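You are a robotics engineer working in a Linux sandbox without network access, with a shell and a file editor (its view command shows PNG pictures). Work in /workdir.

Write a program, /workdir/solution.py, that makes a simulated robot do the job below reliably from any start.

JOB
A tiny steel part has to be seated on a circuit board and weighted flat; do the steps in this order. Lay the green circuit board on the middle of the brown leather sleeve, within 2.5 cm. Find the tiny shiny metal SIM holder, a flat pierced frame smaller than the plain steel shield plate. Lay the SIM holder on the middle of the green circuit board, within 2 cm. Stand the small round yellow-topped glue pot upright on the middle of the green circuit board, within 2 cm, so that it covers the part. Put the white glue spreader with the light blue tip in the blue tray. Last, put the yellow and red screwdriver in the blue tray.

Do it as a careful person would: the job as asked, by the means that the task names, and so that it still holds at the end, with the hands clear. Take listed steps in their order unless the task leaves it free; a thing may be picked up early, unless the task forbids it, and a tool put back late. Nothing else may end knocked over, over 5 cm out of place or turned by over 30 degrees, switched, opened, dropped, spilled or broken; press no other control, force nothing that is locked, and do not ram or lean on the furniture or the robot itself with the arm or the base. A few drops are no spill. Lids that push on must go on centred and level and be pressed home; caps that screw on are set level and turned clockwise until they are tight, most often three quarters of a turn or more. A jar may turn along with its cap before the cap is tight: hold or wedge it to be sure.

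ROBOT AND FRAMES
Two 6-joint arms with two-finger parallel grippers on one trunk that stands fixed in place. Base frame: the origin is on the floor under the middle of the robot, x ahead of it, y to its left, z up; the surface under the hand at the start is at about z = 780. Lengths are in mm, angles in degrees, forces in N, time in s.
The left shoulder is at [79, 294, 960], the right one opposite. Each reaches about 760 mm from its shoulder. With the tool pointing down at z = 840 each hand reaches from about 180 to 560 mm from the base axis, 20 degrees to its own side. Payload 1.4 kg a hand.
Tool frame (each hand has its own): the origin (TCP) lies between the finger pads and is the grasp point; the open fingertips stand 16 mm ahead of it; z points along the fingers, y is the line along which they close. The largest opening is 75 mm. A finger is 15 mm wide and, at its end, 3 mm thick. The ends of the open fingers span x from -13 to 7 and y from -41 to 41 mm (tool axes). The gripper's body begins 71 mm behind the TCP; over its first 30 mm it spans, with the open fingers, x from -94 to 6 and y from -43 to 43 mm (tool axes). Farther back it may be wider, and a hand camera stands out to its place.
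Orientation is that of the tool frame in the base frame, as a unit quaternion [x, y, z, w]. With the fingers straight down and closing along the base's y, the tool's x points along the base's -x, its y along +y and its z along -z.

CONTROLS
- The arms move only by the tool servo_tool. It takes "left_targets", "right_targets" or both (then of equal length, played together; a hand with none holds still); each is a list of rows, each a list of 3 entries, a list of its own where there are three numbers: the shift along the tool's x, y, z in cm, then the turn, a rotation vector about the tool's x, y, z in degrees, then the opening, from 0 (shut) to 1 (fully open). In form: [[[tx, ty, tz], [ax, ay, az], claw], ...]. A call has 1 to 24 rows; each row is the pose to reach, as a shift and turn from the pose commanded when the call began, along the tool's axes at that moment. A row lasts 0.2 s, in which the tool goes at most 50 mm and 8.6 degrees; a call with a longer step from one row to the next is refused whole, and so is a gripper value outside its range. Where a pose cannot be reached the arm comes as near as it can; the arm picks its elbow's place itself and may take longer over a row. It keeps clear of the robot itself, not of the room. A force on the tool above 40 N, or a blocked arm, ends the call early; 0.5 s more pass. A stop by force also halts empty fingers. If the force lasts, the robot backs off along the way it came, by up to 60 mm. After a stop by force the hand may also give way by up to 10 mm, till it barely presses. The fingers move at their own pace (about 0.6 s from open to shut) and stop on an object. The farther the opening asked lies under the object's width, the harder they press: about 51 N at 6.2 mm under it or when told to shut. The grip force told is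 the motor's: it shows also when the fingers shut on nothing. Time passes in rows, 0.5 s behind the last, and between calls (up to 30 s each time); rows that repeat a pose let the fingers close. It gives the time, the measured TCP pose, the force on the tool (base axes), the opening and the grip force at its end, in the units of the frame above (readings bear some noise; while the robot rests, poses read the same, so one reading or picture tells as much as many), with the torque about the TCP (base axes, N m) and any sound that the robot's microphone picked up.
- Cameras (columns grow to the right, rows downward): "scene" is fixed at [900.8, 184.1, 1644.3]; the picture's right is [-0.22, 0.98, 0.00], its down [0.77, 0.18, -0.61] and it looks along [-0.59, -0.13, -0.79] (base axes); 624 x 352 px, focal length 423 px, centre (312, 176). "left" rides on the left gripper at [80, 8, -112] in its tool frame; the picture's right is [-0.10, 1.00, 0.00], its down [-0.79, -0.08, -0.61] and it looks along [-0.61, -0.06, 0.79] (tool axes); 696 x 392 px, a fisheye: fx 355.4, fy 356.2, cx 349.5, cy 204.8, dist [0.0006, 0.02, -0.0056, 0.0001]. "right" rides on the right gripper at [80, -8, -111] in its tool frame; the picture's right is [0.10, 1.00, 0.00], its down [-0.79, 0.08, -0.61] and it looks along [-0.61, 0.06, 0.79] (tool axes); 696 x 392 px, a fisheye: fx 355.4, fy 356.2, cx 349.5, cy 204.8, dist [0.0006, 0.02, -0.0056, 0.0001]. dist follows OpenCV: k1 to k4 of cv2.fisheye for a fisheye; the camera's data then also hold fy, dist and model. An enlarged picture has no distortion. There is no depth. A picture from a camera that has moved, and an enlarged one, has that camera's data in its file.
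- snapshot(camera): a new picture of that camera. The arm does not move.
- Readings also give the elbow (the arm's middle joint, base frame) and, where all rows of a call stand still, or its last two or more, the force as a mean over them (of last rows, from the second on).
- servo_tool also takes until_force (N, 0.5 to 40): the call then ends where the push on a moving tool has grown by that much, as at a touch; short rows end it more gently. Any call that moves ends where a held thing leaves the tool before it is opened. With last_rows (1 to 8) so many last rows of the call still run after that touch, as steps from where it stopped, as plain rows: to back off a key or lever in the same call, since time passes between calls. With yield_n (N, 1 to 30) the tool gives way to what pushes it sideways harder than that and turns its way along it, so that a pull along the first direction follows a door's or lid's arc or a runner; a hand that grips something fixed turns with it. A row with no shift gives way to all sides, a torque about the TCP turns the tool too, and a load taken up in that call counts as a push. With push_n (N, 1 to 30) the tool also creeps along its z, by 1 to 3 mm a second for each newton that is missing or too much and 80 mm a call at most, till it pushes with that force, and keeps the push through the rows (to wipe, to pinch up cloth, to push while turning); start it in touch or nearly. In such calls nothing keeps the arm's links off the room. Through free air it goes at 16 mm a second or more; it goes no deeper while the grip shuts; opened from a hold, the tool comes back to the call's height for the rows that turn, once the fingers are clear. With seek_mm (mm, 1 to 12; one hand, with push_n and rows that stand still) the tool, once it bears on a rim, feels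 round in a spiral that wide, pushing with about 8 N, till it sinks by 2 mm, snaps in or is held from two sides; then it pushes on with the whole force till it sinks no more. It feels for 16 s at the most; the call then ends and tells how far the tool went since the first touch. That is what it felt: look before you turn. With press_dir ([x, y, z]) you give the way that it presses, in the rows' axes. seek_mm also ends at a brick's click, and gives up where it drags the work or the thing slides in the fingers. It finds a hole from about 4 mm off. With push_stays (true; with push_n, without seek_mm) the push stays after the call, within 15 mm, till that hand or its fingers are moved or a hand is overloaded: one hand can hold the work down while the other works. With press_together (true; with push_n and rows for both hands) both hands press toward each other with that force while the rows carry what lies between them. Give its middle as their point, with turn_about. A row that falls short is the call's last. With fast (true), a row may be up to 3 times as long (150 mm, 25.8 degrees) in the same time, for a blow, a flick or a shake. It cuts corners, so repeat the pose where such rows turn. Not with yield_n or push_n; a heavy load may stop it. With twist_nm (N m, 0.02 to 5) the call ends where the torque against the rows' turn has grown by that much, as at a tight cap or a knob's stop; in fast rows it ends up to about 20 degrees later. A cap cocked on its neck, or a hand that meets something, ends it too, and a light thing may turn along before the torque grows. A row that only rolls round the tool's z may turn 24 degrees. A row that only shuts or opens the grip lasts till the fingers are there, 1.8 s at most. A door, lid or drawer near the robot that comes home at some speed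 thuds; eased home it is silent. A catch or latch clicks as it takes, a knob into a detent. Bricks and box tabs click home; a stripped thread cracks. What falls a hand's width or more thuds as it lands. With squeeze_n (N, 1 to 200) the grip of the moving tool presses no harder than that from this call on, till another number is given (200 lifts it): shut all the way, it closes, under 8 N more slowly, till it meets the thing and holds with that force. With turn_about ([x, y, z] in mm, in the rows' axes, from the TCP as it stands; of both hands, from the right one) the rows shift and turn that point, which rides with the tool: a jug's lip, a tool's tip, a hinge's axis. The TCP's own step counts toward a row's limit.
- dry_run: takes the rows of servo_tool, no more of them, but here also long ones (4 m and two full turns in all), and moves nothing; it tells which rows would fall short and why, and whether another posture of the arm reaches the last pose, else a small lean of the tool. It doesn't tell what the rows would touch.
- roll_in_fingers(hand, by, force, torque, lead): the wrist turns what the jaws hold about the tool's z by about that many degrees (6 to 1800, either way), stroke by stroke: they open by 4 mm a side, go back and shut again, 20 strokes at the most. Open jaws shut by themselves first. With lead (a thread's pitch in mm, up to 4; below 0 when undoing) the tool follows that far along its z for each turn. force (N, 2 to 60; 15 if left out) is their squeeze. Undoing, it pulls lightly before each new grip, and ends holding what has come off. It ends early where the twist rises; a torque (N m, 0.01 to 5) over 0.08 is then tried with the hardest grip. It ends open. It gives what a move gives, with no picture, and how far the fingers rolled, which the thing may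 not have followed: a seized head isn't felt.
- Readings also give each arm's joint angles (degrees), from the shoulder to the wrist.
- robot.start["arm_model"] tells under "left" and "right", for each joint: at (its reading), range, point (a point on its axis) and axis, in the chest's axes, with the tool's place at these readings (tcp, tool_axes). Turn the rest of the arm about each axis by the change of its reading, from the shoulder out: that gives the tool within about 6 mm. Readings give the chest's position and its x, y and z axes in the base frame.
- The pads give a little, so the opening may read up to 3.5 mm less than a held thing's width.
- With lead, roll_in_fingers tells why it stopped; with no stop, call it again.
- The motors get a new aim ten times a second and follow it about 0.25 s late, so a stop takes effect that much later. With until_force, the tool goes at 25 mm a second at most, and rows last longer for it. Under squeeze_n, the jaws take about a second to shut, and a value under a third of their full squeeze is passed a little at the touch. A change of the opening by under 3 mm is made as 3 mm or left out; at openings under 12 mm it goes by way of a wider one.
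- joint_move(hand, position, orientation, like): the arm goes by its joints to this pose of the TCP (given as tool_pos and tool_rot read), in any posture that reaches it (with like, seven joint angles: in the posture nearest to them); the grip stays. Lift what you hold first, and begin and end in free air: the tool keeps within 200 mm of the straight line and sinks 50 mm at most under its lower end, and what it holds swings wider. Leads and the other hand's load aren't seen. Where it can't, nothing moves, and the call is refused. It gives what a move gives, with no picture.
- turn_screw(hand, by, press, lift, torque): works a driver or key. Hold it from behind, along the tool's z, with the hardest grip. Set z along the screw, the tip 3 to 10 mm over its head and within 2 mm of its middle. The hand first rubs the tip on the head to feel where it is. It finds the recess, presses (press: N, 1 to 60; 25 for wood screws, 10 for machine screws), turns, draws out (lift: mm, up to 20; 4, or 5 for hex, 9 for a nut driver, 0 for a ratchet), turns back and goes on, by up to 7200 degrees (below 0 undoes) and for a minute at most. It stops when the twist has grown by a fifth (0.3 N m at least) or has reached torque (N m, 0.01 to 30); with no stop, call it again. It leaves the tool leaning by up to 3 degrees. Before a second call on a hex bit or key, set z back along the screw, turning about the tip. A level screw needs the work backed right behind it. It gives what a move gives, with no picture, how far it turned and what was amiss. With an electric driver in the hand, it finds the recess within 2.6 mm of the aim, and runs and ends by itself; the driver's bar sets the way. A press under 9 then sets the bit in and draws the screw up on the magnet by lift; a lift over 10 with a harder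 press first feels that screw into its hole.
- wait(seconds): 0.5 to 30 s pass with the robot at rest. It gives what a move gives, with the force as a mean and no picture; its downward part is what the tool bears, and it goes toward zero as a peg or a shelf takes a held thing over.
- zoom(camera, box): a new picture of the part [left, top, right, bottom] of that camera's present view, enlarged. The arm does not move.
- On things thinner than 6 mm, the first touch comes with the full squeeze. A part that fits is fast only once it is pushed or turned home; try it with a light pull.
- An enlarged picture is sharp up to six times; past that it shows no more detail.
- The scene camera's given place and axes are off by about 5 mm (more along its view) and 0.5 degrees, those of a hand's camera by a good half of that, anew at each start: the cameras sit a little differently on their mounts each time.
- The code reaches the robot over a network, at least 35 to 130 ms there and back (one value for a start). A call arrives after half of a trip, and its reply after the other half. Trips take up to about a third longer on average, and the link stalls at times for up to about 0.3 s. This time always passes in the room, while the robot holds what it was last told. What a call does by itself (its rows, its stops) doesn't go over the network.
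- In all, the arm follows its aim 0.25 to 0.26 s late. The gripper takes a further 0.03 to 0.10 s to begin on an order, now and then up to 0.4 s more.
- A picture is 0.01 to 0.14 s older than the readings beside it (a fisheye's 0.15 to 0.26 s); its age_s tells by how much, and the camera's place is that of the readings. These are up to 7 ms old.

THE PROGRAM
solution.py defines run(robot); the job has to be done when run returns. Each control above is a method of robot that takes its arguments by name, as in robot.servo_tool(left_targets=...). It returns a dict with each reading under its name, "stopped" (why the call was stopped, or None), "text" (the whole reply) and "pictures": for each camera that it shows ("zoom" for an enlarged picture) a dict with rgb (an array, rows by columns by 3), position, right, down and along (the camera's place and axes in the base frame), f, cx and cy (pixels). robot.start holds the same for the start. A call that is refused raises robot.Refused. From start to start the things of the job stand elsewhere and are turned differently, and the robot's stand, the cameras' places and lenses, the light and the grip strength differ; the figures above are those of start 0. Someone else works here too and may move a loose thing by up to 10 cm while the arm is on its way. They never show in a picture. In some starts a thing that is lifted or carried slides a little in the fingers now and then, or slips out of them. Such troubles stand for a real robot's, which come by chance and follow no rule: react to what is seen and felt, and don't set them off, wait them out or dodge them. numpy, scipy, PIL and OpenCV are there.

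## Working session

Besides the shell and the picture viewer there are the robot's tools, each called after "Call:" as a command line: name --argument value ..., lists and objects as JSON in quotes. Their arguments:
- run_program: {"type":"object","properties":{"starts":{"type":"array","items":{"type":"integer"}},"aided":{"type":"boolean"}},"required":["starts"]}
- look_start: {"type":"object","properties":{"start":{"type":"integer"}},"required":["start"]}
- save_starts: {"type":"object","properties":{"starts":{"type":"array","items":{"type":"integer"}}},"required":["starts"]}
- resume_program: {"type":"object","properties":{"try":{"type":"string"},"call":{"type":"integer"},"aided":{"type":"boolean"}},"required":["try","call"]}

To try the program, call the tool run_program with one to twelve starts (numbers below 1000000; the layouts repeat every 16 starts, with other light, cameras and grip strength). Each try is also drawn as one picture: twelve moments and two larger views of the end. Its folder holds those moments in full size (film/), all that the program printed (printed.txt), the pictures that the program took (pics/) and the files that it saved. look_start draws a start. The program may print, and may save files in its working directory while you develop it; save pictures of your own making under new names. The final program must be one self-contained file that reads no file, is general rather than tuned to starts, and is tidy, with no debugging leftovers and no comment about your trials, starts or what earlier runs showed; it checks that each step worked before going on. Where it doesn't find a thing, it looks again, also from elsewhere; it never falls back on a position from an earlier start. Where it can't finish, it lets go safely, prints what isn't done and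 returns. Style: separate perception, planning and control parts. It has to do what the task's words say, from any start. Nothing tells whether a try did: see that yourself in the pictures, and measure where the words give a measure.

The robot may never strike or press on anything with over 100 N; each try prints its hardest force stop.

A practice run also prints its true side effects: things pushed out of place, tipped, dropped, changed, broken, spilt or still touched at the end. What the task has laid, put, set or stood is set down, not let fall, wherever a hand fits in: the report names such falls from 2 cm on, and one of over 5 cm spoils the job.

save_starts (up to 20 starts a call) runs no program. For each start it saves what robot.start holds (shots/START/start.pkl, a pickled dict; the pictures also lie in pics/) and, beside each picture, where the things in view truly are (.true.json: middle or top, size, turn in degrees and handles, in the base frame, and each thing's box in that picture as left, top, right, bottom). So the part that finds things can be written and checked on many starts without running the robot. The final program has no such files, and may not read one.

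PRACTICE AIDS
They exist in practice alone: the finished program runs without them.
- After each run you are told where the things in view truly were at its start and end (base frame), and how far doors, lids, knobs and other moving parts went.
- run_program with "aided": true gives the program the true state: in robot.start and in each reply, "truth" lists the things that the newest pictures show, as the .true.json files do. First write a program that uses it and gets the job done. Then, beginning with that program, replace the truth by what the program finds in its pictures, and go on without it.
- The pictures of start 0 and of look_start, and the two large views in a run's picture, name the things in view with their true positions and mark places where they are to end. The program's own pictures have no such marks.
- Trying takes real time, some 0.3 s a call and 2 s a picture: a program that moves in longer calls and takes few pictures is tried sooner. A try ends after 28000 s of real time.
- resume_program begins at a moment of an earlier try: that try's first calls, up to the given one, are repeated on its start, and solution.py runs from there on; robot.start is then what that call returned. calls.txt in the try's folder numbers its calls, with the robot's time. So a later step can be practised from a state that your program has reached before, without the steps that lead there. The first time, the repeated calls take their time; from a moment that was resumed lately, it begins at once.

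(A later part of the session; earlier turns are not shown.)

```bash
cd /workdir; cat dev/parts/40_things.py dev/parts/47_bench.py
```

```text
# ======================================================================================
# Perception: finding the things
# ======================================================================================

def soft(value, low, high):
    """-1 at or below low, +1 at or above high."""
    return np.clip(2 * (value - low) / (high - low) - 1, -1, 1)


def roughness(top):
    """Slope of the brightness in its weaker direction: high on the plaid, low on plain things."""
    level = np.log(blur(top.rgb.mean(-1), 1.0 / top.step) + 15.0)
    along_x, along_y = np.gradient(level, top.step)
    slope = along_x + 1j * along_y
    slope /= np.maximum(np.abs(slope) / 0.04, 1)
    total, real, imaginary = (blur(part, 5.0 / top.step)
                              for part in (np.abs(slope) ** 2, (slope ** 2).real, (slope ** 2).imag))
    return np.sqrt(np.maximum(total - np.hypot(real, imaginary), 0) / 2)


def cue(top, name):
    """How much each cell of a top view looks like the named surface, from -1 to 1."""
    r, g, b = np.moveaxis(blur(top.rgb, 0.5), -1, 0)
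    light = (r + g + b) / 3
    blue = (b - r) / (b + r + 20)
    green = (g - np.maximum(r, b)) / (g + 20)
    looks = {
        "not blue": lambda: [soft(-blue, -0.22, -0.08)],
        "grey": lambda: [soft(-blue, -0.22, -0.08), soft(blue, -0.22, -0.1), soft(-green, -0.14, -0.04)],
        "green": lambda: [soft(green, -0.04, 0.12)],
        "yellow": lambda: [soft((g - b) / (g + 20), 0.1, 0.3), soft(g / (r + 10), 0.4, 0.6),
                           soft(r / (g + 10), 0.8, 0.95)],
        "red": lambda: [soft((r - np.maximum(g, b)) / (r + 20), 0.25, 0.45)],
        "brown": lambda: [soft(-blue, -0.06, 0.08), soft(-light, -150, -100)],
        "dark": lambda: [soft(-light, -130, -80), soft(-blue, -0.25, -0.12)],
        "white": lambda: [soft(-blue, -0.16, -0.05), soft(light, 70, 130)],
        "pale blue": lambda: [soft(blue, 0.05, 0.18), soft(g, 70, 120)],
        "plain blue": lambda: [soft(blue, 0.1, 0.22), soft(-roughness(top), -0.010, -0.004)],
    }
    name, _, glaring = name.partition(" or ")
    likeness = np.min(looks[name](), axis=0)
    if glaring:
        likeness = np.maximum(likeness, 0.8 * soft(np.minimum(np.minimum(r, g), b), 120, 190) - 0.2)
    return likeness.astype(np.float32) * top.valid


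def box(x0, x1, y0, y1, z=0.0):
    return [[x0, y0, z], [x1, y0, z], [x1, y1, z], [x0, y1, z], [x0, y0, z]]


def circle(radius, z=0.0):
    return [radius * heading(a) + UP * z for a in np.linspace(0, 2 * np.pi, 25)]


def filled(x0, x1, y0, y1, spacing):
    return [[[x0, y, 0.0], [x1, y, 0.0]] for y in np.linspace(y0, y1, int((y1 - y0) / spacing) + 1)]


class Shape:
    """What a thing looks like from above: lines in its own frame along which a cue should hold.

    Its x runs along its length. It is matched on the plane that lies `level` above its foot,
    first on cells of `step`; `period` is the turn after which it looks the same. The lines of
    a round thing turn about its axis to face the camera.
    """

    def __init__(self, name, size, level, step, period, accept, lines, round_=False):
        self.name, self.size, self.level = name, np.array(size, float), level
        self.step, self.period, self.accept, self.round = step, period, accept, round_
        self.probes = []
        total = sum(abs(weight) for _, weight, _ in lines)
        for look, weight, paths in lines:
            points, directions = map(np.vstack, zip(*(along_path(p, 0.7 * step) for p in paths)))
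            normals = -(directions[:, 0] + 1j * directions[:, 1]) ** 2
            self.probes.append((look, points, weight / total / len(points), normals))
        self.radius = max(np.linalg.norm(points[:, :2], axis=1).max() for _, points, _, _ in self.probes)

    def layers(self, top):
        layers = {look: cue(top, look)[..., None] for look in {p[0] for p in self.probes} - {"edge"}}
        layers["edge"] = edge_field(top.rgb, 0.2) * morph(top.valid, cv2.MORPH_ERODE, 3)[..., None]
        return layers

    def laid(self, top, centre, yaw):
        """For each probe: its cue, its points on the top view's plane, and their weights."""
        axes = yaw_turn(yaw)
        if self.round:
            axes[:, 1] = unit(np.cross(top.eye - centre, axes[:, 0]))
        for look, points, weight, normals in self.probes:
            spots = slide(points @ axes.T + centre, top.eye, top.z)
            edges = weight * normals * np.exp(2j * yaw)
            weights = np.stack([edges.real, edges.imag], 1) if look == "edge" else np.full((len(spots), 1), weight)
            yield look, spots, weights


SIM_FRAME = [box(-15, 16, -7.1, 7.1), [[4.7, -7, 0], [4.7, 7, 0]], [[-16, -8, 0], [-16, 8, 0]],
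             *filled(-14, -7, -5, 5, 2.5)]
SIM_EDGES = [box(-17, 17, -8, 8), box(-5.7, 3.2, -6.2, 6.2), box(6.3, 15.3, -6.2, 6.2)]
SIM_HOLES = filled(-4.2, 1.8, -4.5, 4.5, 2) + filled(7.8, 13.8, -4.5, 4.5, 2)
BOARD_CANS = [box(-26.5, -4.2, -14.7, 15.9, 1), box(0, 16, 2.7, 16.8, 1)]

SLEEVE = Shape("sleeve", (150, 78, 5), 4.5, 3.0, np.pi, 0.5, [
    ("brown", 3, filled(-69, 69, -33, 33, 11) + [box(-71, 71, -35, 35)]),
    ("brown", -2, [box(-82, 82, -46, 46)]), ("edge", 1.5, [box(-75, 75, -39, 39)])])
BOARD = Shape("circuit board", (58, 38, 3), 1.0, 1.5, 2 * np.pi, 0.4, [
    ("green or glare", 2, [box(-27.8, 27.8, -17, 18), [[-2, -16, 0], [-2, 16, 0]], *filled(-1, 26, -15, 0, 5)]),
    ("green", -1, [box(-33, 33, -23, 23)]), ("green", -0.7, filled(-23, -8, -11, 12, 5) + filled(3, 13, 6, 14, 4)),
    ("edge", 2, [box(-29, 29, -19, 19)]), ("edge", 1, BOARD_CANS)])
SIM = Shape("SIM holder", (34, 16, 2), 1.0, 0.7, 2 * np.pi, 0.3, [
    ("grey", 1.2, SIM_FRAME), ("grey", -0.6, SIM_HOLES),
    ("grey", -0.6, [box(-20, 20, -10.5, 10.5)]), ("edge", 4, SIM_EDGES)])
POT = Shape("glue pot", (42, 42, 13), 12.5, 1.5, 0.0, 0.55, [
    ("yellow or glare", 2, [circle(6), circle(12), circle(16.5)]), ("yellow", -1, [circle(21), circle(24)]),
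    ("dark", 1.5, [circle(20)]), ("edge", 2, [circle(18.6), circle(21.1)])])
SPREADER = Shape("glue spreader", (108, 18, 13), 9.0, 1.5, 2 * np.pi, 0.5, [
    ("white", 3, filled(-51, 32, -3.5, 3.5, 3.5)), ("pale blue", 1, filled(40, 50, -5, 5, 5)),
    ("white", -0.6, filled(40, 50, -5, 5, 5)), ("white", -1.6, [box(-62, 42, -13, 13)]),
    ("edge", 1, [box(-54, 36, -6, 6)]), ("edge", 1.5, [box(36, 54, -9.3, 9.3)])])
SCREWDRIVER = Shape("screwdriver", (148, 21, 21), 10.5, 1.5, 2 * np.pi, 0.5, [
    ("yellow", 2, filled(-12, 26, -7.5, 7.5, 2.5)), ("red", 2, filled(41, 68, -8, 8, 2.5)),
    ("yellow", -1, [box(-22, 48, -14, 14)]), ("red", -1, [box(20, 82, -14, 14)]),
    ("edge", 0.8, [[[-12, y, 0], [66, y, 0]] for y in (-10.7, 10.7)])], round_=True)
TRAY_FLOOR, TRAY_WALL = 3.0, 7.0
TRAY = Shape("tray", (200, 260, 40), 40.0, 3.0, np.pi, 0.3, [
    ("plain blue", 2, [box(-90, 90, -120, 120), box(-76, 76, -106, 106), box(-62, 62, -92, 92, -20)]),
    ("edge", 2.5, [box(-99, 99, -129, 129)]), ("edge", 1, [box(-96, 96, -126, 126, -38)])])


@dataclass
class Thing:
    """A thing as found: its middle on the matching plane, its turn, and where it was seen from."""
    shape: Shape
    centre: np.ndarray
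    yaw: float
    score: float = 0.0
    eye: np.ndarray = field(default_factory=lambda: UP * 1e6)

    @property
    def foot(self):
        return self.centre[2] - self.shape.level

    @property
    def top(self):
        return self.foot + self.shape.size[2]

    @property
    def pose(self):
        return Pose(self.centre, yaw_turn(self.yaw))

    def at(self, pose):
        return replace(self, centre=pose.p, yaw=np.arctan2(pose.R[1, 0], pose.R[0, 0]))

    def change(self, other):
        """How far another sighting is from this one, a turn counting as a shift of its ends."""
        turned = abs(wrap(other.yaw - self.yaw, self.shape.period)) if self.shape.period else 0.0
        return np.linalg.norm(other.centre - self.centre) + 30 * turned

    def corners(self, pad):
        """Points that span its body, grown sideways by pad."""
        x, y = self.shape.size[:2] / 2 + pad
        outline = np.array(box(-x, x, -y, y) if self.shape.period else circle(x))
        return self.pose.apply(np.vstack([outline + UP * (z - self.centre[2]) for z in (self.foot, self.top)]))

    def distance(self, points):
        """Level distance of points from its outline; negative inside."""
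        local = self.pose.inverse().apply(points)[..., :2]
        if self.shape.period == 0:
            return np.linalg.norm(local, axis=-1) - self.shape.size[0] / 2
        beyond = np.abs(local) - self.shape.size[:2] / 2
        return np.linalg.norm(np.maximum(beyond, 0), axis=-1) + np.minimum(beyond.max(-1), 0)


def find(shape, views, low, high, allowed):
    """The best match of a shape on the table, between low and high where allowed, or None."""
    guesses = coarse_matches(shape, views, low, high, TABLE_Z + shape.level, allowed)
    return accepted([refine(guess, views, 0.7) for guess in guesses])


def find_near(expected, views, radius):
    """The thing within radius of where it is expected, even if much of it is hidden, or None."""
    shape, centre = expected.shape, expected.centre
    guesses = coarse_matches(shape, views, centre - radius, centre + radius, centre[2])
    if radius > 30:
        return accepted([refine(guess, views, 0.6) for guess in guesses])
    stayed = refine(expected, views, 0.3, centre)
    moved = accepted([refine(guess, views, 0.45, centre) for guess in guesses[:3]])
    if moved and moved.score > stayed.score + (0.08 if moved.change(stayed) > 6 else 0.0):
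        return moved
    lenient = max(shape.accept - 0.15, 0.3) if stayed.change(expected) < 6 else shape.accept
    return stayed if stayed.score > lenient else None


def accepted(things):
    best = max(things, key=lambda thing: thing.score, default=None)
    return best if best and best.score > best.shape.accept else None


def coarse_matches(shape, views, low, high, z, allowed=None):
    """The few places and turns at which a shape fits best, on coarse cells."""
    margin = shape.radius + 3 * shape.step + (70 if shape is TRAY else 4)
    top = TopView(views, low[:2] - margin, high[:2] + margin, shape.step, z)
    if not top.valid.any():
        return []
    half = int(margin / shape.step) - 1
    layers = shape.layers(top)
    names = sorted(layers)
    stack = np.dstack([layers[name] for name in names])
    first = dict(zip(names, np.cumsum([0] + [layers[name].shape[2] for name in names])))
    middle = top.world(np.array(top.shape) / 2)
    count = max(1, int(shape.period * shape.radius / (2.6 * shape.step)))
    best = best_turn = None
    for yaw in np.arange(count) * shape.period / count:
        template = np.zeros((2 * half + 1, 2 * half + 1, stack.shape[2]), np.float32)
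        for look, spots, weights in shape.laid(top, middle, yaw):
            cells = np.clip(np.round((spots - middle)[:, :2] / top.step).astype(int) + half, 0, 2 * half)
            np.add.at(template[..., first[look]:first[look] + weights.shape[1]], tuple(cells.T), weights)
        score = cv2.matchTemplate(stack, template, cv2.TM_CCORR)
        if best is None:
            best, best_turn = score, np.full(score.shape, yaw)
        best_turn[score > best] = yaw
        best = np.maximum(best, score)
    peaks = np.argwhere(best == ndimage.maximum_filter(best, size=max(3, int(0.5 * shape.radius / top.step))))
    if allowed is not None:
        peaks = peaks[allowed(top.world(peaks + half))]
    peaks = sorted(peaks, key=lambda cell: -best[tuple(cell)])[:4]
    return [Thing(shape, top.world(cell + half), best_turn[tuple(cell)]) for cell in peaks
            if best[tuple(cell)] > 0.6 * best[tuple(peaks[0])] > 0]


def refine(thing, views, least_shown, anchor=None):
    """Climb to the best fit nearby, on finer cells.

    Each cue is judged by its part that shows, down to the share least_shown. Where the picture
    leaves the place open, it stays at the anchor.
    """
    shape = thing.shape
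    top = TopView.around(views, thing.centre, 1.5 * shape.radius + 8, shape.step / 2.2, thing.centre[2])
    layers, valid = shape.layers(top), top.valid.astype(np.float32)
    shifts = np.array(list(itertools.product((0, -1, 1), (0, -1, 1), (0,))), float)
    centre, yaw, score = thing.centre, thing.yaw, 0.0
    for stride in shape.step * np.array([1, 1, 1, 0.5, 0.5, 0.5, 0.25, 0.25, 0.12, 0.12]):
        turns = yaw + np.array([0, -1, 1] if shape.period else [0]) * 1.3 * stride / shape.radius
        scores = np.zeros((len(turns), len(shifts)))
        for row, angle in zip(scores, turns):
            for look, spots, weights in shape.laid(top, centre, angle):
                spots = spots + stride * shifts[:, None]
                fit = sum(top.sample(layers[look][..., k], spots) @ weights[:, k] for k in range(weights.shape[1]))
                row += fit / np.maximum(top.sample(valid, spots).mean(axis=1), least_shown)
        if anchor is not None:
            scores -= 0.003 * np.linalg.norm(centre + stride * shifts - anchor, axis=1)
        i, j = np.unravel_index(np.argmax(scores), scores.shape)
        centre, yaw, score = centre + stride * shifts[j], turns[i], scores[i, j]
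    return Thing(shape, centre, wrap(yaw), float(score), top.eye)


# ======================================================================================
# Perception: what is where
# ======================================================================================

SHAPES = (TRAY, SLEEVE, BOARD, SIM, POT, SPREADER, SCREWDRIVER)


class Bench:
    """The latest sighting of each thing of the job, and maps of the rest."""

    def __init__(self, robot):
        self.robot = robot
        self.things = {}
        self.shown = set()
        self.unconfirmed = []
        self.views = self.cloth = self.table = self.clutter = self.contents = None

    def survey(self):
        """Look with the scene camera; things that it does not show keep their last sighting."""
        self.views = scene_mosaic(self.robot)
        self.cloth, self.table = ClothMap(self.views), TableChart(self.views)
        self.shown = set()
        for shape in SHAPES:
            if self.clutter is None:
                self._enter(self.search(shape, self.views, BENCH_LOW, BENCH_HIGH))
            elif shape in self.things and not self._ruled_out(shape, self.things[shape].centre):
                self._enter(self._near_last(shape))
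        self._chart()

    def confirm(self, shape):
        """Whether the latest survey shows the thing, at its last place or anywhere else."""
        if shape not in self.shown:
            self._enter(self.search(shape, self.views, BENCH_LOW, BENCH_HIGH))
            self._chart()
        return shape in self.shown

    def _enter(self, thing):
        if thing is not None:
            self.things[thing.shape] = thing
            self.shown.add(thing.shape)

    def _chart(self):
        self.clutter = self.table.clutter(self.things.values())
        self.contents = np.zeros(self.clutter.shape, bool)
        if TRAY in self.things:
            self.contents = tray_contents(self.views, self.things[TRAY])

    def search(self, shape, views, low, high):
        """The thing anywhere in a part of the bench."""
        thing = find(shape, views, low, high, lambda spots: self.table.on_table(spots + [10, 0, 0])
                     & (views is not self.views or ~self._ruled_out(shape, spots)))
        return thing and self.rested(thing)

    def _ruled_out(self, shape, spots):
        """Whether a closer look has twice failed to find the thing at those spots."""
        misses = [np.linalg.norm((spots - miss.centre)[..., :2], axis=-1) < 15
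                  for miss in self.unconfirmed if miss.shape is shape]
        return np.sum(misses, axis=0) >= 2

    def _near_last(self, shape):
        last = self.things[shape]
        views = [view for view in self.views if view.shows(last.centre, -400)]
        views = [covered(view, self.lying_on(last)) for view in views]
        return find_near(last, views, 20.0) if views else None

    def lying_on(self, base):
        return [thing for thing in self.things.values()
                if thing.foot > base.foot + 1 and base.distance(thing.centre) < 0]

    def rested(self, thing):
        """A sighting moved along its line of sight onto whatever known thing lies beneath."""
        foot = TABLE_Z
        for shape in SHAPES[:SHAPES.index(thing.shape)]:
            base = self.things.get(shape)
            if base and base.distance(thing.centre) < 0:
                foot = max(foot, base.foot + TRAY_FLOOR if shape is TRAY else base.top)
        return replace(thing, centre=slide(thing.centre, thing.eye, foot + thing.shape.level))

    def others(self, shape):
        return [thing for thing in self.things.values() if thing.shape is not shape]
```

```bash
cd /workdir; cat dev/parts/10_geometry.py dev/parts/20_camera.py dev/parts/30_gripper.py dev/parts/45_eyes.py
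```

```text
"""Seat a SIM holder on a circuit board under a glue pot, then put two tools in the tray.

Perception turns camera pictures into top views of the bench, finds the things in them and
measures where a hand truly is by matching its camera's view to the table cloth.
Planning chooses hands, grasps and places from the arm model.
Control moves the hands under visual feedback and checks every step.
Lengths are in mm and angles in radians, in the robot's base frame.
"""
import collections
import contextlib
import copy
import functools
import itertools
from dataclasses import dataclass, field, replace

import cv2
import numpy as np
from scipy import ndimage
from scipy.optimize import least_squares
from scipy.spatial.transform import Rotation

TABLE_Z = 780.0
UP = np.array([0.0, 0.0, 1.0])
HANDS = ("left", "right")


# ======================================================================================
# Geometry
# ======================================================================================

def turn(vector):
    """Rotation matrix of a rotation vector."""
    return cv2.Rodrigues(np.asarray(vector, float))[0]


def turn_vector(matrix):
    return Rotation.from_matrix(matrix).as_rotvec()


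def yaw_turn(angle):
    return turn(UP * angle)


def heading(angle):
    return np.array([np.cos(angle), np.sin(angle), 0.0])


def unit(vector):
    return vector / np.linalg.norm(vector, axis=-1, keepdims=True)


def wrap(angle, period=2 * np.pi):
    return (angle + period / 2) % period - period / 2


def flat_distance(a, b):
    return float(np.hypot(a[0] - b[0], a[1] - b[1]))


class Pose:
    """A rigid frame: origin p and axes R (columns)."""

    def __init__(self, p, R):
        self.p = np.array(p, float)
        self.R = np.array(R, float)

    def __matmul__(self, other):
        return Pose(self.p + self.R @ other.p, self.R @ other.R)

    def inverse(self):
        return Pose(-self.R.T @ self.p, self.R.T)

    def apply(self, points):
        return np.asarray(points, float) @ self.R.T + self.p

    def shifted(self, shift):
        return Pose(self.p + shift, self.R)

    def gap(self, other):
        """Shift and rotation vector, in base axes, that lead from this pose to the other."""
        return other.p - self.p, turn_vector(other.R @ self.R.T)

    def moved(self, shift, rotation):
        return Pose(self.p + shift, turn(rotation) @ self.R)


# ======================================================================================
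# Perception: cameras, top views and the cloth map
# ======================================================================================

CLOTH_COLOUR = np.array([68.0, 97.0, 134.0])


class View:
    """A picture with its camera model (pinhole or fisheye)."""

    def __init__(self, picture):
        self.rgb = picture["rgb"]
        axes = np.array([picture["right"], picture["down"], picture["along"]], float).T
        u, _, vt = np.linalg.svd(axes)
        self.pose = Pose(picture["position"], u @ vt)
        self.focal = np.array([picture["f"], picture.get("fy", picture["f"])], float)
        self.centre = np.array([picture["cx"], picture["cy"]], float) - 0.5
        self.dist = picture.get("dist")
        self.hidden = None
        self.gains = np.ones(3, np.float32)

    def placed(self, pose):
        view = copy.copy(self)
        view.pose = pose
        return view

    def project(self, points):
        return self.pixels((np.asarray(points, float) - self.pose.p) @ self.pose.R)

    def pixels(self, local):
        """Pixels of points given in the camera's own frame."""
        if self.dist is None:
            return local[..., :2] / np.maximum(local[..., 2:], 1e-3) * self.focal + self.centre
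        radius = np.hypot(local[..., 0], local[..., 1]) + 1e-9
        angle = np.arctan2(radius, local[..., 2])
        bent = angle * np.polyval([*self.dist[::-1], 1.0], angle * angle)
        return local[..., :2] * (bent / radius)[..., None] * self.focal + self.centre

    def shows(self, points, margin=0.0):
        pixel = self.project(points)
        size = np.array(self.rgb.shape[1::-1])
        return np.all((pixel > margin - 0.6) & (pixel < size - 0.4 - margin), axis=-1)


def slide(points, eye, z):
    """The points at height z that lie on the same lines of sight as the given ones."""
    rays = points - eye
    return eye + rays * (z - eye[2]) / rays[..., 2:]


class TopView:
    """Pictures redrawn on a level plane: rows run along x, columns along y."""

    def __init__(self, views, low, high, step, z):
        self.low, self.step, self.z = np.array(low[:2], float), step, z
        self.eye = views[0].pose.p
        self.shape = tuple(int(n) for n in np.ceil((np.array(high[:2]) - self.low) / step))
        self.rgb = np.zeros(self.shape + (3,), np.float32)
        self.valid = np.zeros(self.shape, bool)
        for view in views:
            self._draw(view)

    @classmethod
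    def around(cls, views, point, radius, step, z):
        return cls(views, point[:2] - radius, point[:2] + radius, step, z)

    def world(self, cells):
        xy = self.low + np.asarray(cells, float) * self.step
        return np.concatenate([xy, np.full(xy.shape[:-1] + (1,), self.z)], axis=-1)

    def cell(self, points):
        return (np.asarray(points, float)[..., :2] - self.low) / self.step

    def cells(self, stride=1):
        return np.stack(np.mgrid[:self.shape[0]:stride, :self.shape[1]:stride], axis=-1)

    def sample(self, image, points, fill=0.0):
        return ndimage.map_coordinates(image.astype(np.float32, copy=False),
                                       np.moveaxis(self.cell(points), -1, 0), order=1, cval=fill)

    def _draw(self, view):
        stride = 12
        coarse = self.cells(stride)
        seen = coarse[view.shows(self.world(coarse))]
        if not len(seen):
            return
        low = np.maximum(seen.min(0) - 3 * stride, 0)
        high = np.minimum(seen.max(0) + 3 * stride, self.shape)
        part = np.s_[low[0]:high[0], low[1]:high[1]]
        pixel = view.project(self.world(np.stack(np.mgrid[part], axis=-1))).astype(np.float32)
        size = np.array(view.rgb.shape[1::-1])
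        inside = np.all((pixel > -0.6) & (pixel < size - 0.4), axis=-1)
        pixel[~inside] = 0
        if view.hidden is not None:
            inside &= cv2.remap(view.hidden, pixel, None, cv2.INTER_NEAREST) == 0
        middle = self.world(seen.mean(0))
        spans = view.project(middle + np.eye(3)[:2] * self.step) - view.project(middle)
        shrink = np.linalg.svd(spans)[1].min()
        source = view.rgb * view.gains
        if shrink > 1.2:
            source = cv2.GaussianBlur(source, (0, 0), 0.45 * shrink)
        drawn = cv2.remap(source, pixel, None, cv2.INTER_LINEAR, borderMode=cv2.BORDER_REPLICATE)
        self.rgb[part][inside] = drawn[inside]
        self.valid[part] |= inside


def blur(image, sigma):
    return cv2.GaussianBlur(image.astype(np.float32, copy=False), (0, 0), max(sigma, 0.3))


def disc(radius):
    size = 2 * max(1, int(round(radius))) + 1
    return cv2.getStructuringElement(cv2.MORPH_ELLIPSE, (size, size))


def morph(mask, operation, radius):
    return cv2.morphologyEx(mask.astype(np.uint8), operation, disc(radius)) > 0


def blueness(rgb):
    return (rgb[..., 2] - rgb[..., 0]) / (rgb[..., 2] + rgb[..., 0] + 20.0)


def colour_gains(rgb):
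    """Channel gains that undo light and colour cast, judged by the blue cloth in a picture."""
    pixels = rgb.reshape(-1, 3).astype(np.float32)
    blue = blueness(pixels)
    cloth = pixels[blue > max(0.06, 0.45 * np.percentile(blue, 92))]
    if len(cloth) < 0.02 * len(pixels):
        return np.ones(3, np.float32)
    return (CLOTH_COLOUR / np.median(cloth, axis=0)).astype(np.float32)


def cloth_mask(top):
    """Where a top view shows blue, with the cloth's pale stripes filled in."""
    blue = blueness(blur(top.rgb, 1.0 / top.step))
    bluish = blue[top.valid & (blue > 0.06)]
    if bluish.size < 50:
        return np.zeros(top.shape, bool)
    mask = top.valid & (blue > 0.4 * np.median(bluish))
    mask = morph(morph(mask, cv2.MORPH_OPEN, 1.5 / top.step), cv2.MORPH_CLOSE, 6.0 / top.step)
    return morph(mask & top.valid, cv2.MORPH_ERODE, 2.0 / top.step)


def cloth_pattern(top):
    """The cloth's pattern free of light and colour cast (zero elsewhere), and its mask."""
    mask = cloth_mask(top)
    weight = mask.astype(np.float32)[..., None]

    def smooth(image, millimetres):
        sigma = millimetres / top.step
        return blur(image * weight, sigma) / (blur(weight, sigma)[..., None] + 1e-4)

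    level = np.log(top.rgb[..., [0, 2]] + 12.0)
    detail = smooth(level, 0.8) - smooth(level, 7.0)
    spread = np.sqrt(smooth(detail * detail, 9.0) + 0.04 ** 2)
    return (detail / spread * weight).astype(np.float32), mask


class ClothMap:
    """The cloth as the scene camera sees it; hand cameras are located against it."""

    LOW, HIGH = (140.0, -640.0), (900.0, 700.0)
    ROUNDS = ((2.0, 56, 52, 5.0), (2.0, 44, 12, 2.5), (1.0, 32, 4, 1.0), (1.0, 26, 3, 0.7))

    def __init__(self, views):
        self.layers = {}
        for step in (1.0, 2.0):
            top = TopView(views, self.LOW, self.HIGH, step, TABLE_Z)
            self.layers[step] = (top, *cloth_pattern(top))

    def locate(self, view, guess, rough=True):
        """The camera's true pose, or None. Unless rough, the guess must be good to 10 mm."""
        pose, share, count = guess, 0.0, 0
        for step, patch, search, tolerance in self.ROUNDS[0 if rough else 1:]:
            seen, true = self._matches(view.placed(pose), step, patch, search)
            if len(seen) < 8:
                return None
            pose, agree = self._fit(pose, seen, true, tolerance)
            share, count = agree.mean(), agree.sum()
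        shift, rotation = guess.gap(pose)
        plausible = np.linalg.norm(shift) < 60 and np.linalg.norm(rotation) < 0.25
        return pose if plausible and share > 0.55 and count >= 14 else None

    def _matches(self, view, step, patch, search):
        """Pairs of table points: where the view puts a patch of cloth and where the map has it."""
        chart, known, known_mask = self.layers[step]
        radius = np.clip(1.5 * (view.pose.p[2] - TABLE_Z), 150, 300)
        middle = view.pose.p + 0.4 * radius * view.pose.R[:, 2]
        low = np.clip(np.round(chart.cell(middle - radius)), 0, chart.shape).astype(int)
        high = np.clip(np.round(chart.cell(middle + radius)), 0, chart.shape).astype(int)
        half, reach = int(patch / 2 / step), int(search / step)
        if np.any(high - low < 4 * half):
            return [], []
        top = TopView([view], chart.world(low), chart.world(high), step, TABLE_Z)
        pattern, mask = cloth_pattern(top)
        stride = int(np.clip(np.sqrt(mask.sum() / 260.0), half / 2, 2 * half))
        seen, true = [], []
        for cell in top.cells(stride).reshape(-1, 2):
            corner = cell + low - half - reach
            span = 2 * (half + reach)
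            if np.any(cell < half) or np.any(cell + half > top.shape) or np.any(corner < 0) \
                    or np.any(corner + span > chart.shape):
                continue
            own = np.s_[cell[0] - half:cell[0] + half, cell[1] - half:cell[1] + half]
            area = np.s_[corner[0]:corner[0] + span, corner[1]:corner[1] + span]
            if mask[own].mean() < 0.7 or known_mask[area].mean() < 0.4 or pattern[own].std() < 0.45:
                continue
            score = cv2.matchTemplate(known[area], pattern[own], cv2.TM_CCORR_NORMED)
            peak = refined_peak(score)
            if peak is not None and score.max() > 0.5:
                seen.append(top.world(cell))
                true.append(top.world(cell + peak - reach))
        return np.array(seen), np.array(true)

    @staticmethod
    def _fit(pose, seen, true, tolerance):
        """The camera pose that most pairs agree with."""
        rays = unit(seen - pose.p)
        scale = np.linalg.norm(seen - pose.p, axis=1)
        weight = np.minimum(1.0, 1.3 * np.median(scale) / scale)[:, None]

        def errors(change, pick=slice(None)):
            eye = pose.p + change[:3]
            turned = rays[pick] @ turn(change[3:] / 200.0).T
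            hits = eye + turned * (TABLE_Z - eye[2]) / np.minimum(turned[:, 2:], -0.05)
            return ((hits - true[pick]) * weight[pick])[:, :2]

        def improve(change, pick, rounds):
            for _ in range(rounds):
                base = errors(change, pick).ravel()
                slopes = np.stack([errors(change + e, pick).ravel() - base for e in np.eye(6) * 0.1], 1) * 10
                change = change - np.linalg.solve(slopes.T @ slopes + 1e-3 * np.eye(6),
                                                  slopes.T @ base + 1e-3 * change)
            return change

        def cost(change):
            return np.minimum(np.linalg.norm(errors(change), axis=1), tolerance).sum()

        chance = np.random.default_rng(0)
        trials = [improve(np.zeros(6), chance.choice(len(seen), 4, replace=False), 2)
                  for _ in range(150 if tolerance > 3 else 30)]
        best = min(trials, key=cost)
        for _ in range(3):
            agree = np.linalg.norm(errors(best), axis=1) < tolerance
            if agree.sum() >= 4:
                best = improve(best, agree, 2)
        return pose.moved(best[:3], best[3:] / 200.0), agree


def refined_peak(score):
    """Row and column of a score's maximum, between cells; None if it lies on the border."""
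    i, j = np.unravel_index(np.argmax(score), score.shape)
    if not (0 < i < score.shape[0] - 1 and 0 < j < score.shape[1] - 1):
        return None
    s = score[i - 1:i + 2, j - 1:j + 2].astype(float)
    slope = np.array([s[2, 1] - s[0, 1], s[1, 2] - s[1, 0]]) / 2
    mixed = (s[2, 2] + s[0, 0] - s[2, 0] - s[0, 2]) / 4
    bend = np.array([[s[2, 1] + s[0, 1] - 2 * s[1, 1], mixed], [mixed, s[1, 2] + s[1, 0] - 2 * s[1, 1]]])
    return np.array([i, j]) - np.clip(np.linalg.solve(bend - 1e-6 * np.eye(2), slope), -1, 1)


# ======================================================================================
# Perception: the gripper in its own camera
# ======================================================================================

TIP_Z = 16.0
TIP_CORNERS = np.array([[-5.5, 0.0, TIP_Z], [7.0, 0.0, TIP_Z]])
FULL_OPENING = 75.0
FINGER_SECTIONS = np.array([
    # z, front x, back x, outer y (from the pad's face)
    [16.0, 6.0, -6.0, 2.4],
    [0.0, 6.5, -20.0, 6.0],
    [-16.0, 6.5, -35.0, 13.0],
    [-36.0, 6.5, -58.0, 22.0],
    [-50.0, 6.5, -94.0, 27.0],
    [-68.0, 6.5, -94.0, 27.0]])
FINGER_OUTLINE = np.array([
    [6.5, 4.65, 2.0], [6.3, 2.3, 15.2], [6.0, 1.95, 16.0], [5.2, 0.0, 16.0],
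    [-5.1, 0.0, 16.0], [-17.3, -0.15, 1.5]])
OUTLINE_WEIGHTS = np.array([1.0, 0.3, 0.7, 0.8, 0.8]) / 3.6


def finger_points(points, side, width):
    """Points of a finger in the tool frame, for an opening of that width."""
    return (np.asarray(points, float) + [0.0, width / 2, 0.0]) * [1.0, side, 1.0]


def along_path(corners, spacing):
    """Evenly spaced points on a polyline, and its direction at each."""
    points, directions = [], []
    for a, b in itertools.pairwise(np.asarray(corners, float)):
        count = max(1, int(round(np.linalg.norm(b - a) / spacing)))
        points += [a + (b - a) * (k + 0.5) / count for k in range(count)]
        directions += [unit(b - a)] * count
    return np.array(points), np.array(directions)


def gripper_mask(view, mount, width, pad):
    """The pixels of a hand camera's picture that the gripper covers, grown by pad (mm)."""
    mask = np.zeros(view.rgb.shape[:2], np.uint8)
    to_camera = mount.inverse()
    rings = [[[x, y, z] for x in (front + pad, back - pad) for y in (-pad, outer + pad)]
             for z, front, back, outer in FINGER_SECTIONS + [pad, 0, 0, 0]]
    solids = [finger_points(a + b, side, width) for side in (-1, 1) for a, b in itertools.pairwise(rings)]
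    solids.append(list(itertools.product((-94, 9), (-66, -33, 0, 33, 66), (-62, -90))))
    for solid in solids:
        pixel = np.clip(view.pixels(to_camera.apply(solid)), -3000, 3000).astype(np.int32)
        cv2.fillConvexPoly(mask, cv2.convexHull(pixel), 1)
    return mask


def edge_field(rgb, floor):
    """Sharp edges as complex numbers: twice the normal's angle, fading out below the floor."""
    image = blur(np.sqrt(rgb.astype(np.float32)), 0.8)
    image -= 0.8 * blur(image, 3.0)
    slope = cv2.Sobel(image, cv2.CV_32F, 0, 1) / 8 + 1j * cv2.Sobel(image, cv2.CV_32F, 1, 0) / 8
    edges = np.mean(slope * slope, axis=-1) / (np.mean(np.abs(slope) ** 2, axis=-1) + floor ** 2)
    return blur(np.dstack([edges.real, edges.imag]), 0.8)


def fit_mount(view, mount, width):
    """The camera's place on the tool, corrected so that the open fingertips fit their picture."""
    reach = int(0.06 * view.focal[0])
    field = np.pad(edge_field(view.rgb, 0.1), ((3 * reach,) * 2, (3 * reach,) * 2, (0, 0)))
    places, pixels = [], []
    for side in (-1, 1):
        outline = finger_points(FINGER_OUTLINE, side, width)
        corners = view.pixels(mount.inverse().apply(outline))[:, ::-1]
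        origin = np.floor(corners.min(0)).astype(int) - 3
        template = np.zeros((*(np.ceil(corners.max(0)).astype(int) - origin + 4), 2), np.float32)
        for (a, b), weight in zip(itertools.pairwise(corners - origin), OUTLINE_WEIGHTS):
            cells = np.round(a + (b - a) * np.linspace(0.08, 0.92, 60)[:, None]).astype(int)
            edge = -complex(*unit(b - a)) ** 2 * weight / len(cells)
            np.add.at(template, tuple(cells.T), (edge.real, edge.imag))
        low = origin + 2 * reach
        high = low + template.shape[:2] + 2 * reach
        score = cv2.matchTemplate(field[low[0]:high[0], low[1]:high[1]], blur(template, 0.7), cv2.TM_CCORR)
        peak = refined_peak(score)
        if peak is None or score.max() < 0.3:
            return None
        places.append(outline[2])
        pixels.append((corners[2] + peak - reach)[::-1])
    fit = least_squares(
        lambda s: (view.pixels(mount.shifted(s).inverse().apply(places)) - pixels).ravel(), np.zeros(3))
    return mount.shifted(fit.x) if np.linalg.norm(fit.x) < 15 and np.abs(fit.fun).max() < 9 else None



# ======================================================================================
# Perception: taking pictures of the bench
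# ======================================================================================

BENCH_LOW, BENCH_HIGH = np.array([180.0, -560.0]), np.array([840.0, 600.0])
GRID_STEP = 2.0
TALLEST = 76.0


def bench_cells(points):
    """Indices of points on the bench grid."""
    inside = np.clip(points[:, :2], BENCH_LOW, BENCH_HIGH - GRID_STEP)
    return tuple(np.round((inside - BENCH_LOW) / GRID_STEP).astype(int).T)


def bench_grid(step=GRID_STEP):
    x, y = np.mgrid[BENCH_LOW[0]:BENCH_HIGH[0]:step, BENCH_LOW[1]:BENCH_HIGH[1]:step]
    return np.stack([x, y, np.full(x.shape, TABLE_Z)], axis=-1)


def snapshot(robot, camera):
    view = View(robot.snapshot(camera=camera)["pictures"][camera])
    view.gains = colour_gains(view.rgb)
    return view


def enlarged(robot, camera, whole, low, high):
    size = whole.rgb.shape[1::-1]
    box_ = [float(v) for v in (*np.clip(low, 0, size), *np.clip(high, 0, size))]
    view = View(robot.zoom(camera=camera, box=box_)["pictures"]["zoom"]).placed(whole.pose)
    view.gains = whole.gains
    return view


def scene_mosaic(robot):
    """The bench in the scene camera's sharpest enlargements."""
    whole = snapshot(robot, "scene")
    tile = np.array(whole.rgb.shape[1::-1]) / 6
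    spots = bench_grid(10.0).reshape(-1, 3)
    tiles, counts = np.unique(whole.project(spots[whole.shows(spots, 1.0)]) // tile, axis=0, return_counts=True)
    return [enlarged(robot, "scene", whole, index * tile, (index + 1) * tile) for index in tiles[counts > 3]]


class HandCamera:
    """A hand's camera: it tells where the tool truly is and finds things from close by."""

    def __init__(self, robot, name, reading):
        self.robot, self.name = robot, name
        self.view = View(robot.start["pictures"][name])
        self.mount = reading.inverse() @ self.view.pose
        self.mount_fitted = False
        self.width = FULL_OPENING

    def fit(self, width):
        """Measure the camera's place on the tool; the fingers must be open and empty."""
        tips = np.vstack([finger_points(FINGER_OUTLINE, side, width) for side in (-1, 1)])
        pixels = self.view.pixels(self.mount.inverse().apply(tips))
        view = enlarged(self.robot, self.name, self.view, pixels.min(0) - 45, pixels.max(0) + 45)
        mount = fit_mount(view, self.mount, width)
        if mount is not None:
            self.mount, self.mount_fitted = mount, True

    def look(self, cloth, tool, width, rough):
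        """Take a picture; gives the tool's true pose, or None where too little cloth shows."""
        self.width = width
        view = snapshot(self.robot, self.name)
        view.hidden = gripper_mask(view, self.mount, width, 1.5)
        pose = cloth.locate(view, tool @ self.mount, rough)
        self.view = view.placed(pose or tool @ self.mount)
        return pose and pose @ self.mount.inverse()

    def close_up(self, point, radius):
        """The last picture, or an enlargement if a part of it holds all that is wanted."""
        half = radius * self.view.focal[0] / np.linalg.norm(point - self.view.pose.p)
        if half > 170 or not self.view.shows(point):
            return self.view
        pixel = self.view.project(point)
        view = enlarged(self.robot, self.name, self.view, pixel - half, pixel + half)
        view.hidden = gripper_mask(view, self.mount, self.width, 0.5)
        return view

    def see(self, expected, radius, cover=()):
        """The thing as found within radius of where it is expected, or None."""
        view = self.close_up(expected.centre, radius + expected.shape.radius + 4)
        return find_near(expected, [covered(view, cover)], radius)


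def covered(view, things):
    """The view with what those things hide left out."""
    view = copy.copy(view)
    view.hidden = np.zeros(view.rgb.shape[:2], np.uint8) if view.hidden is None else view.hidden.copy()
    for thing in things:
        pixels = np.clip(view.project(thing.corners(1.0)), -30000, 30000).astype(np.int32)
        cv2.fillConvexPoly(view.hidden, cv2.convexHull(pixels), 1)
    return view


def sight_crossing(a, b):
    """Where the lines of sight to two sightings of one thing come nearest to each other."""
    rays = np.stack([unit(a.centre - a.eye), -unit(b.centre - b.eye)], axis=1)
    lengths = np.linalg.lstsq(rays, b.eye - a.eye, rcond=None)[0]
    return b.eye - rays[:, 1] * lengths[1]


class TableChart:
    """Where the scene camera sees bare cloth, and where the table begins."""

    def __init__(self, views):
        self.top = TopView(views, BENCH_LOW - 90, BENCH_HIGH + 90, GRID_STEP, TABLE_Z)
        self.bare = morph(cloth_mask(self.top) & (roughness(self.top) > 0.005), cv2.MORPH_OPEN, 3)
        hull = self._painted(np.zeros(self.top.shape, np.uint8), np.argwhere(self.bare))
        self.before_edge = (np.cumsum(hull, axis=0) < 3) & hull.any(axis=0)

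    @staticmethod
    def _painted(mask, cells):
        if len(cells):
            cv2.fillConvexPoly(mask, cv2.convexHull(cells[:, ::-1].astype(np.int32)), 1)
        return mask

    def on_table(self, points):
        return self.top.sample(self.before_edge, points, 1.0) < 0.5

    def clutter(self, things):
        """On the bench grid: how high whatever is neither cloth nor one of the things can be.

        It cannot reach higher than where the line of sight passes over it to bare cloth again.
        """
        top = self.top
        free = (self.bare | self.before_edge).astype(np.uint8)
        for thing in things:
            self._painted(free, top.cell(slide(thing.corners(8.0), top.eye, TABLE_Z)))
        free = morph(morph(free, cv2.MORPH_CLOSE, 5), cv2.MORPH_DILATE, 1)
        spots = bench_grid()
        heights = np.full(spots.shape[:2], TALLEST, np.float32)
        for height in np.arange(TALLEST, -1, -4.0):
            heights[top.sample(free, slide(spots + UP * height, top.eye, TABLE_Z)) > 0.5] = height
        return heights


def tray_contents(views, tray):
    """On the bench grid: where something lies on the tray's floor."""
    step = GRID_STEP
    spots = bench_grid() + UP * (TRAY_FLOOR + 3)
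    top = TopView.around(views, tray.centre, TRAY.radius, step, spots[0, 0, 2])
    other = top.valid & (cue(top, "not blue") > 0)
    other = morph(morph(other, cv2.MORPH_OPEN, 2 / step), cv2.MORPH_CLOSE, 8 / step)
    in_sight = tray.distance(slide(spots, top.eye, tray.centre[2])) < -8
    return (top.sample(other, spots) > 0.5) & (tray.distance(spots) < -12) & in_sight
```

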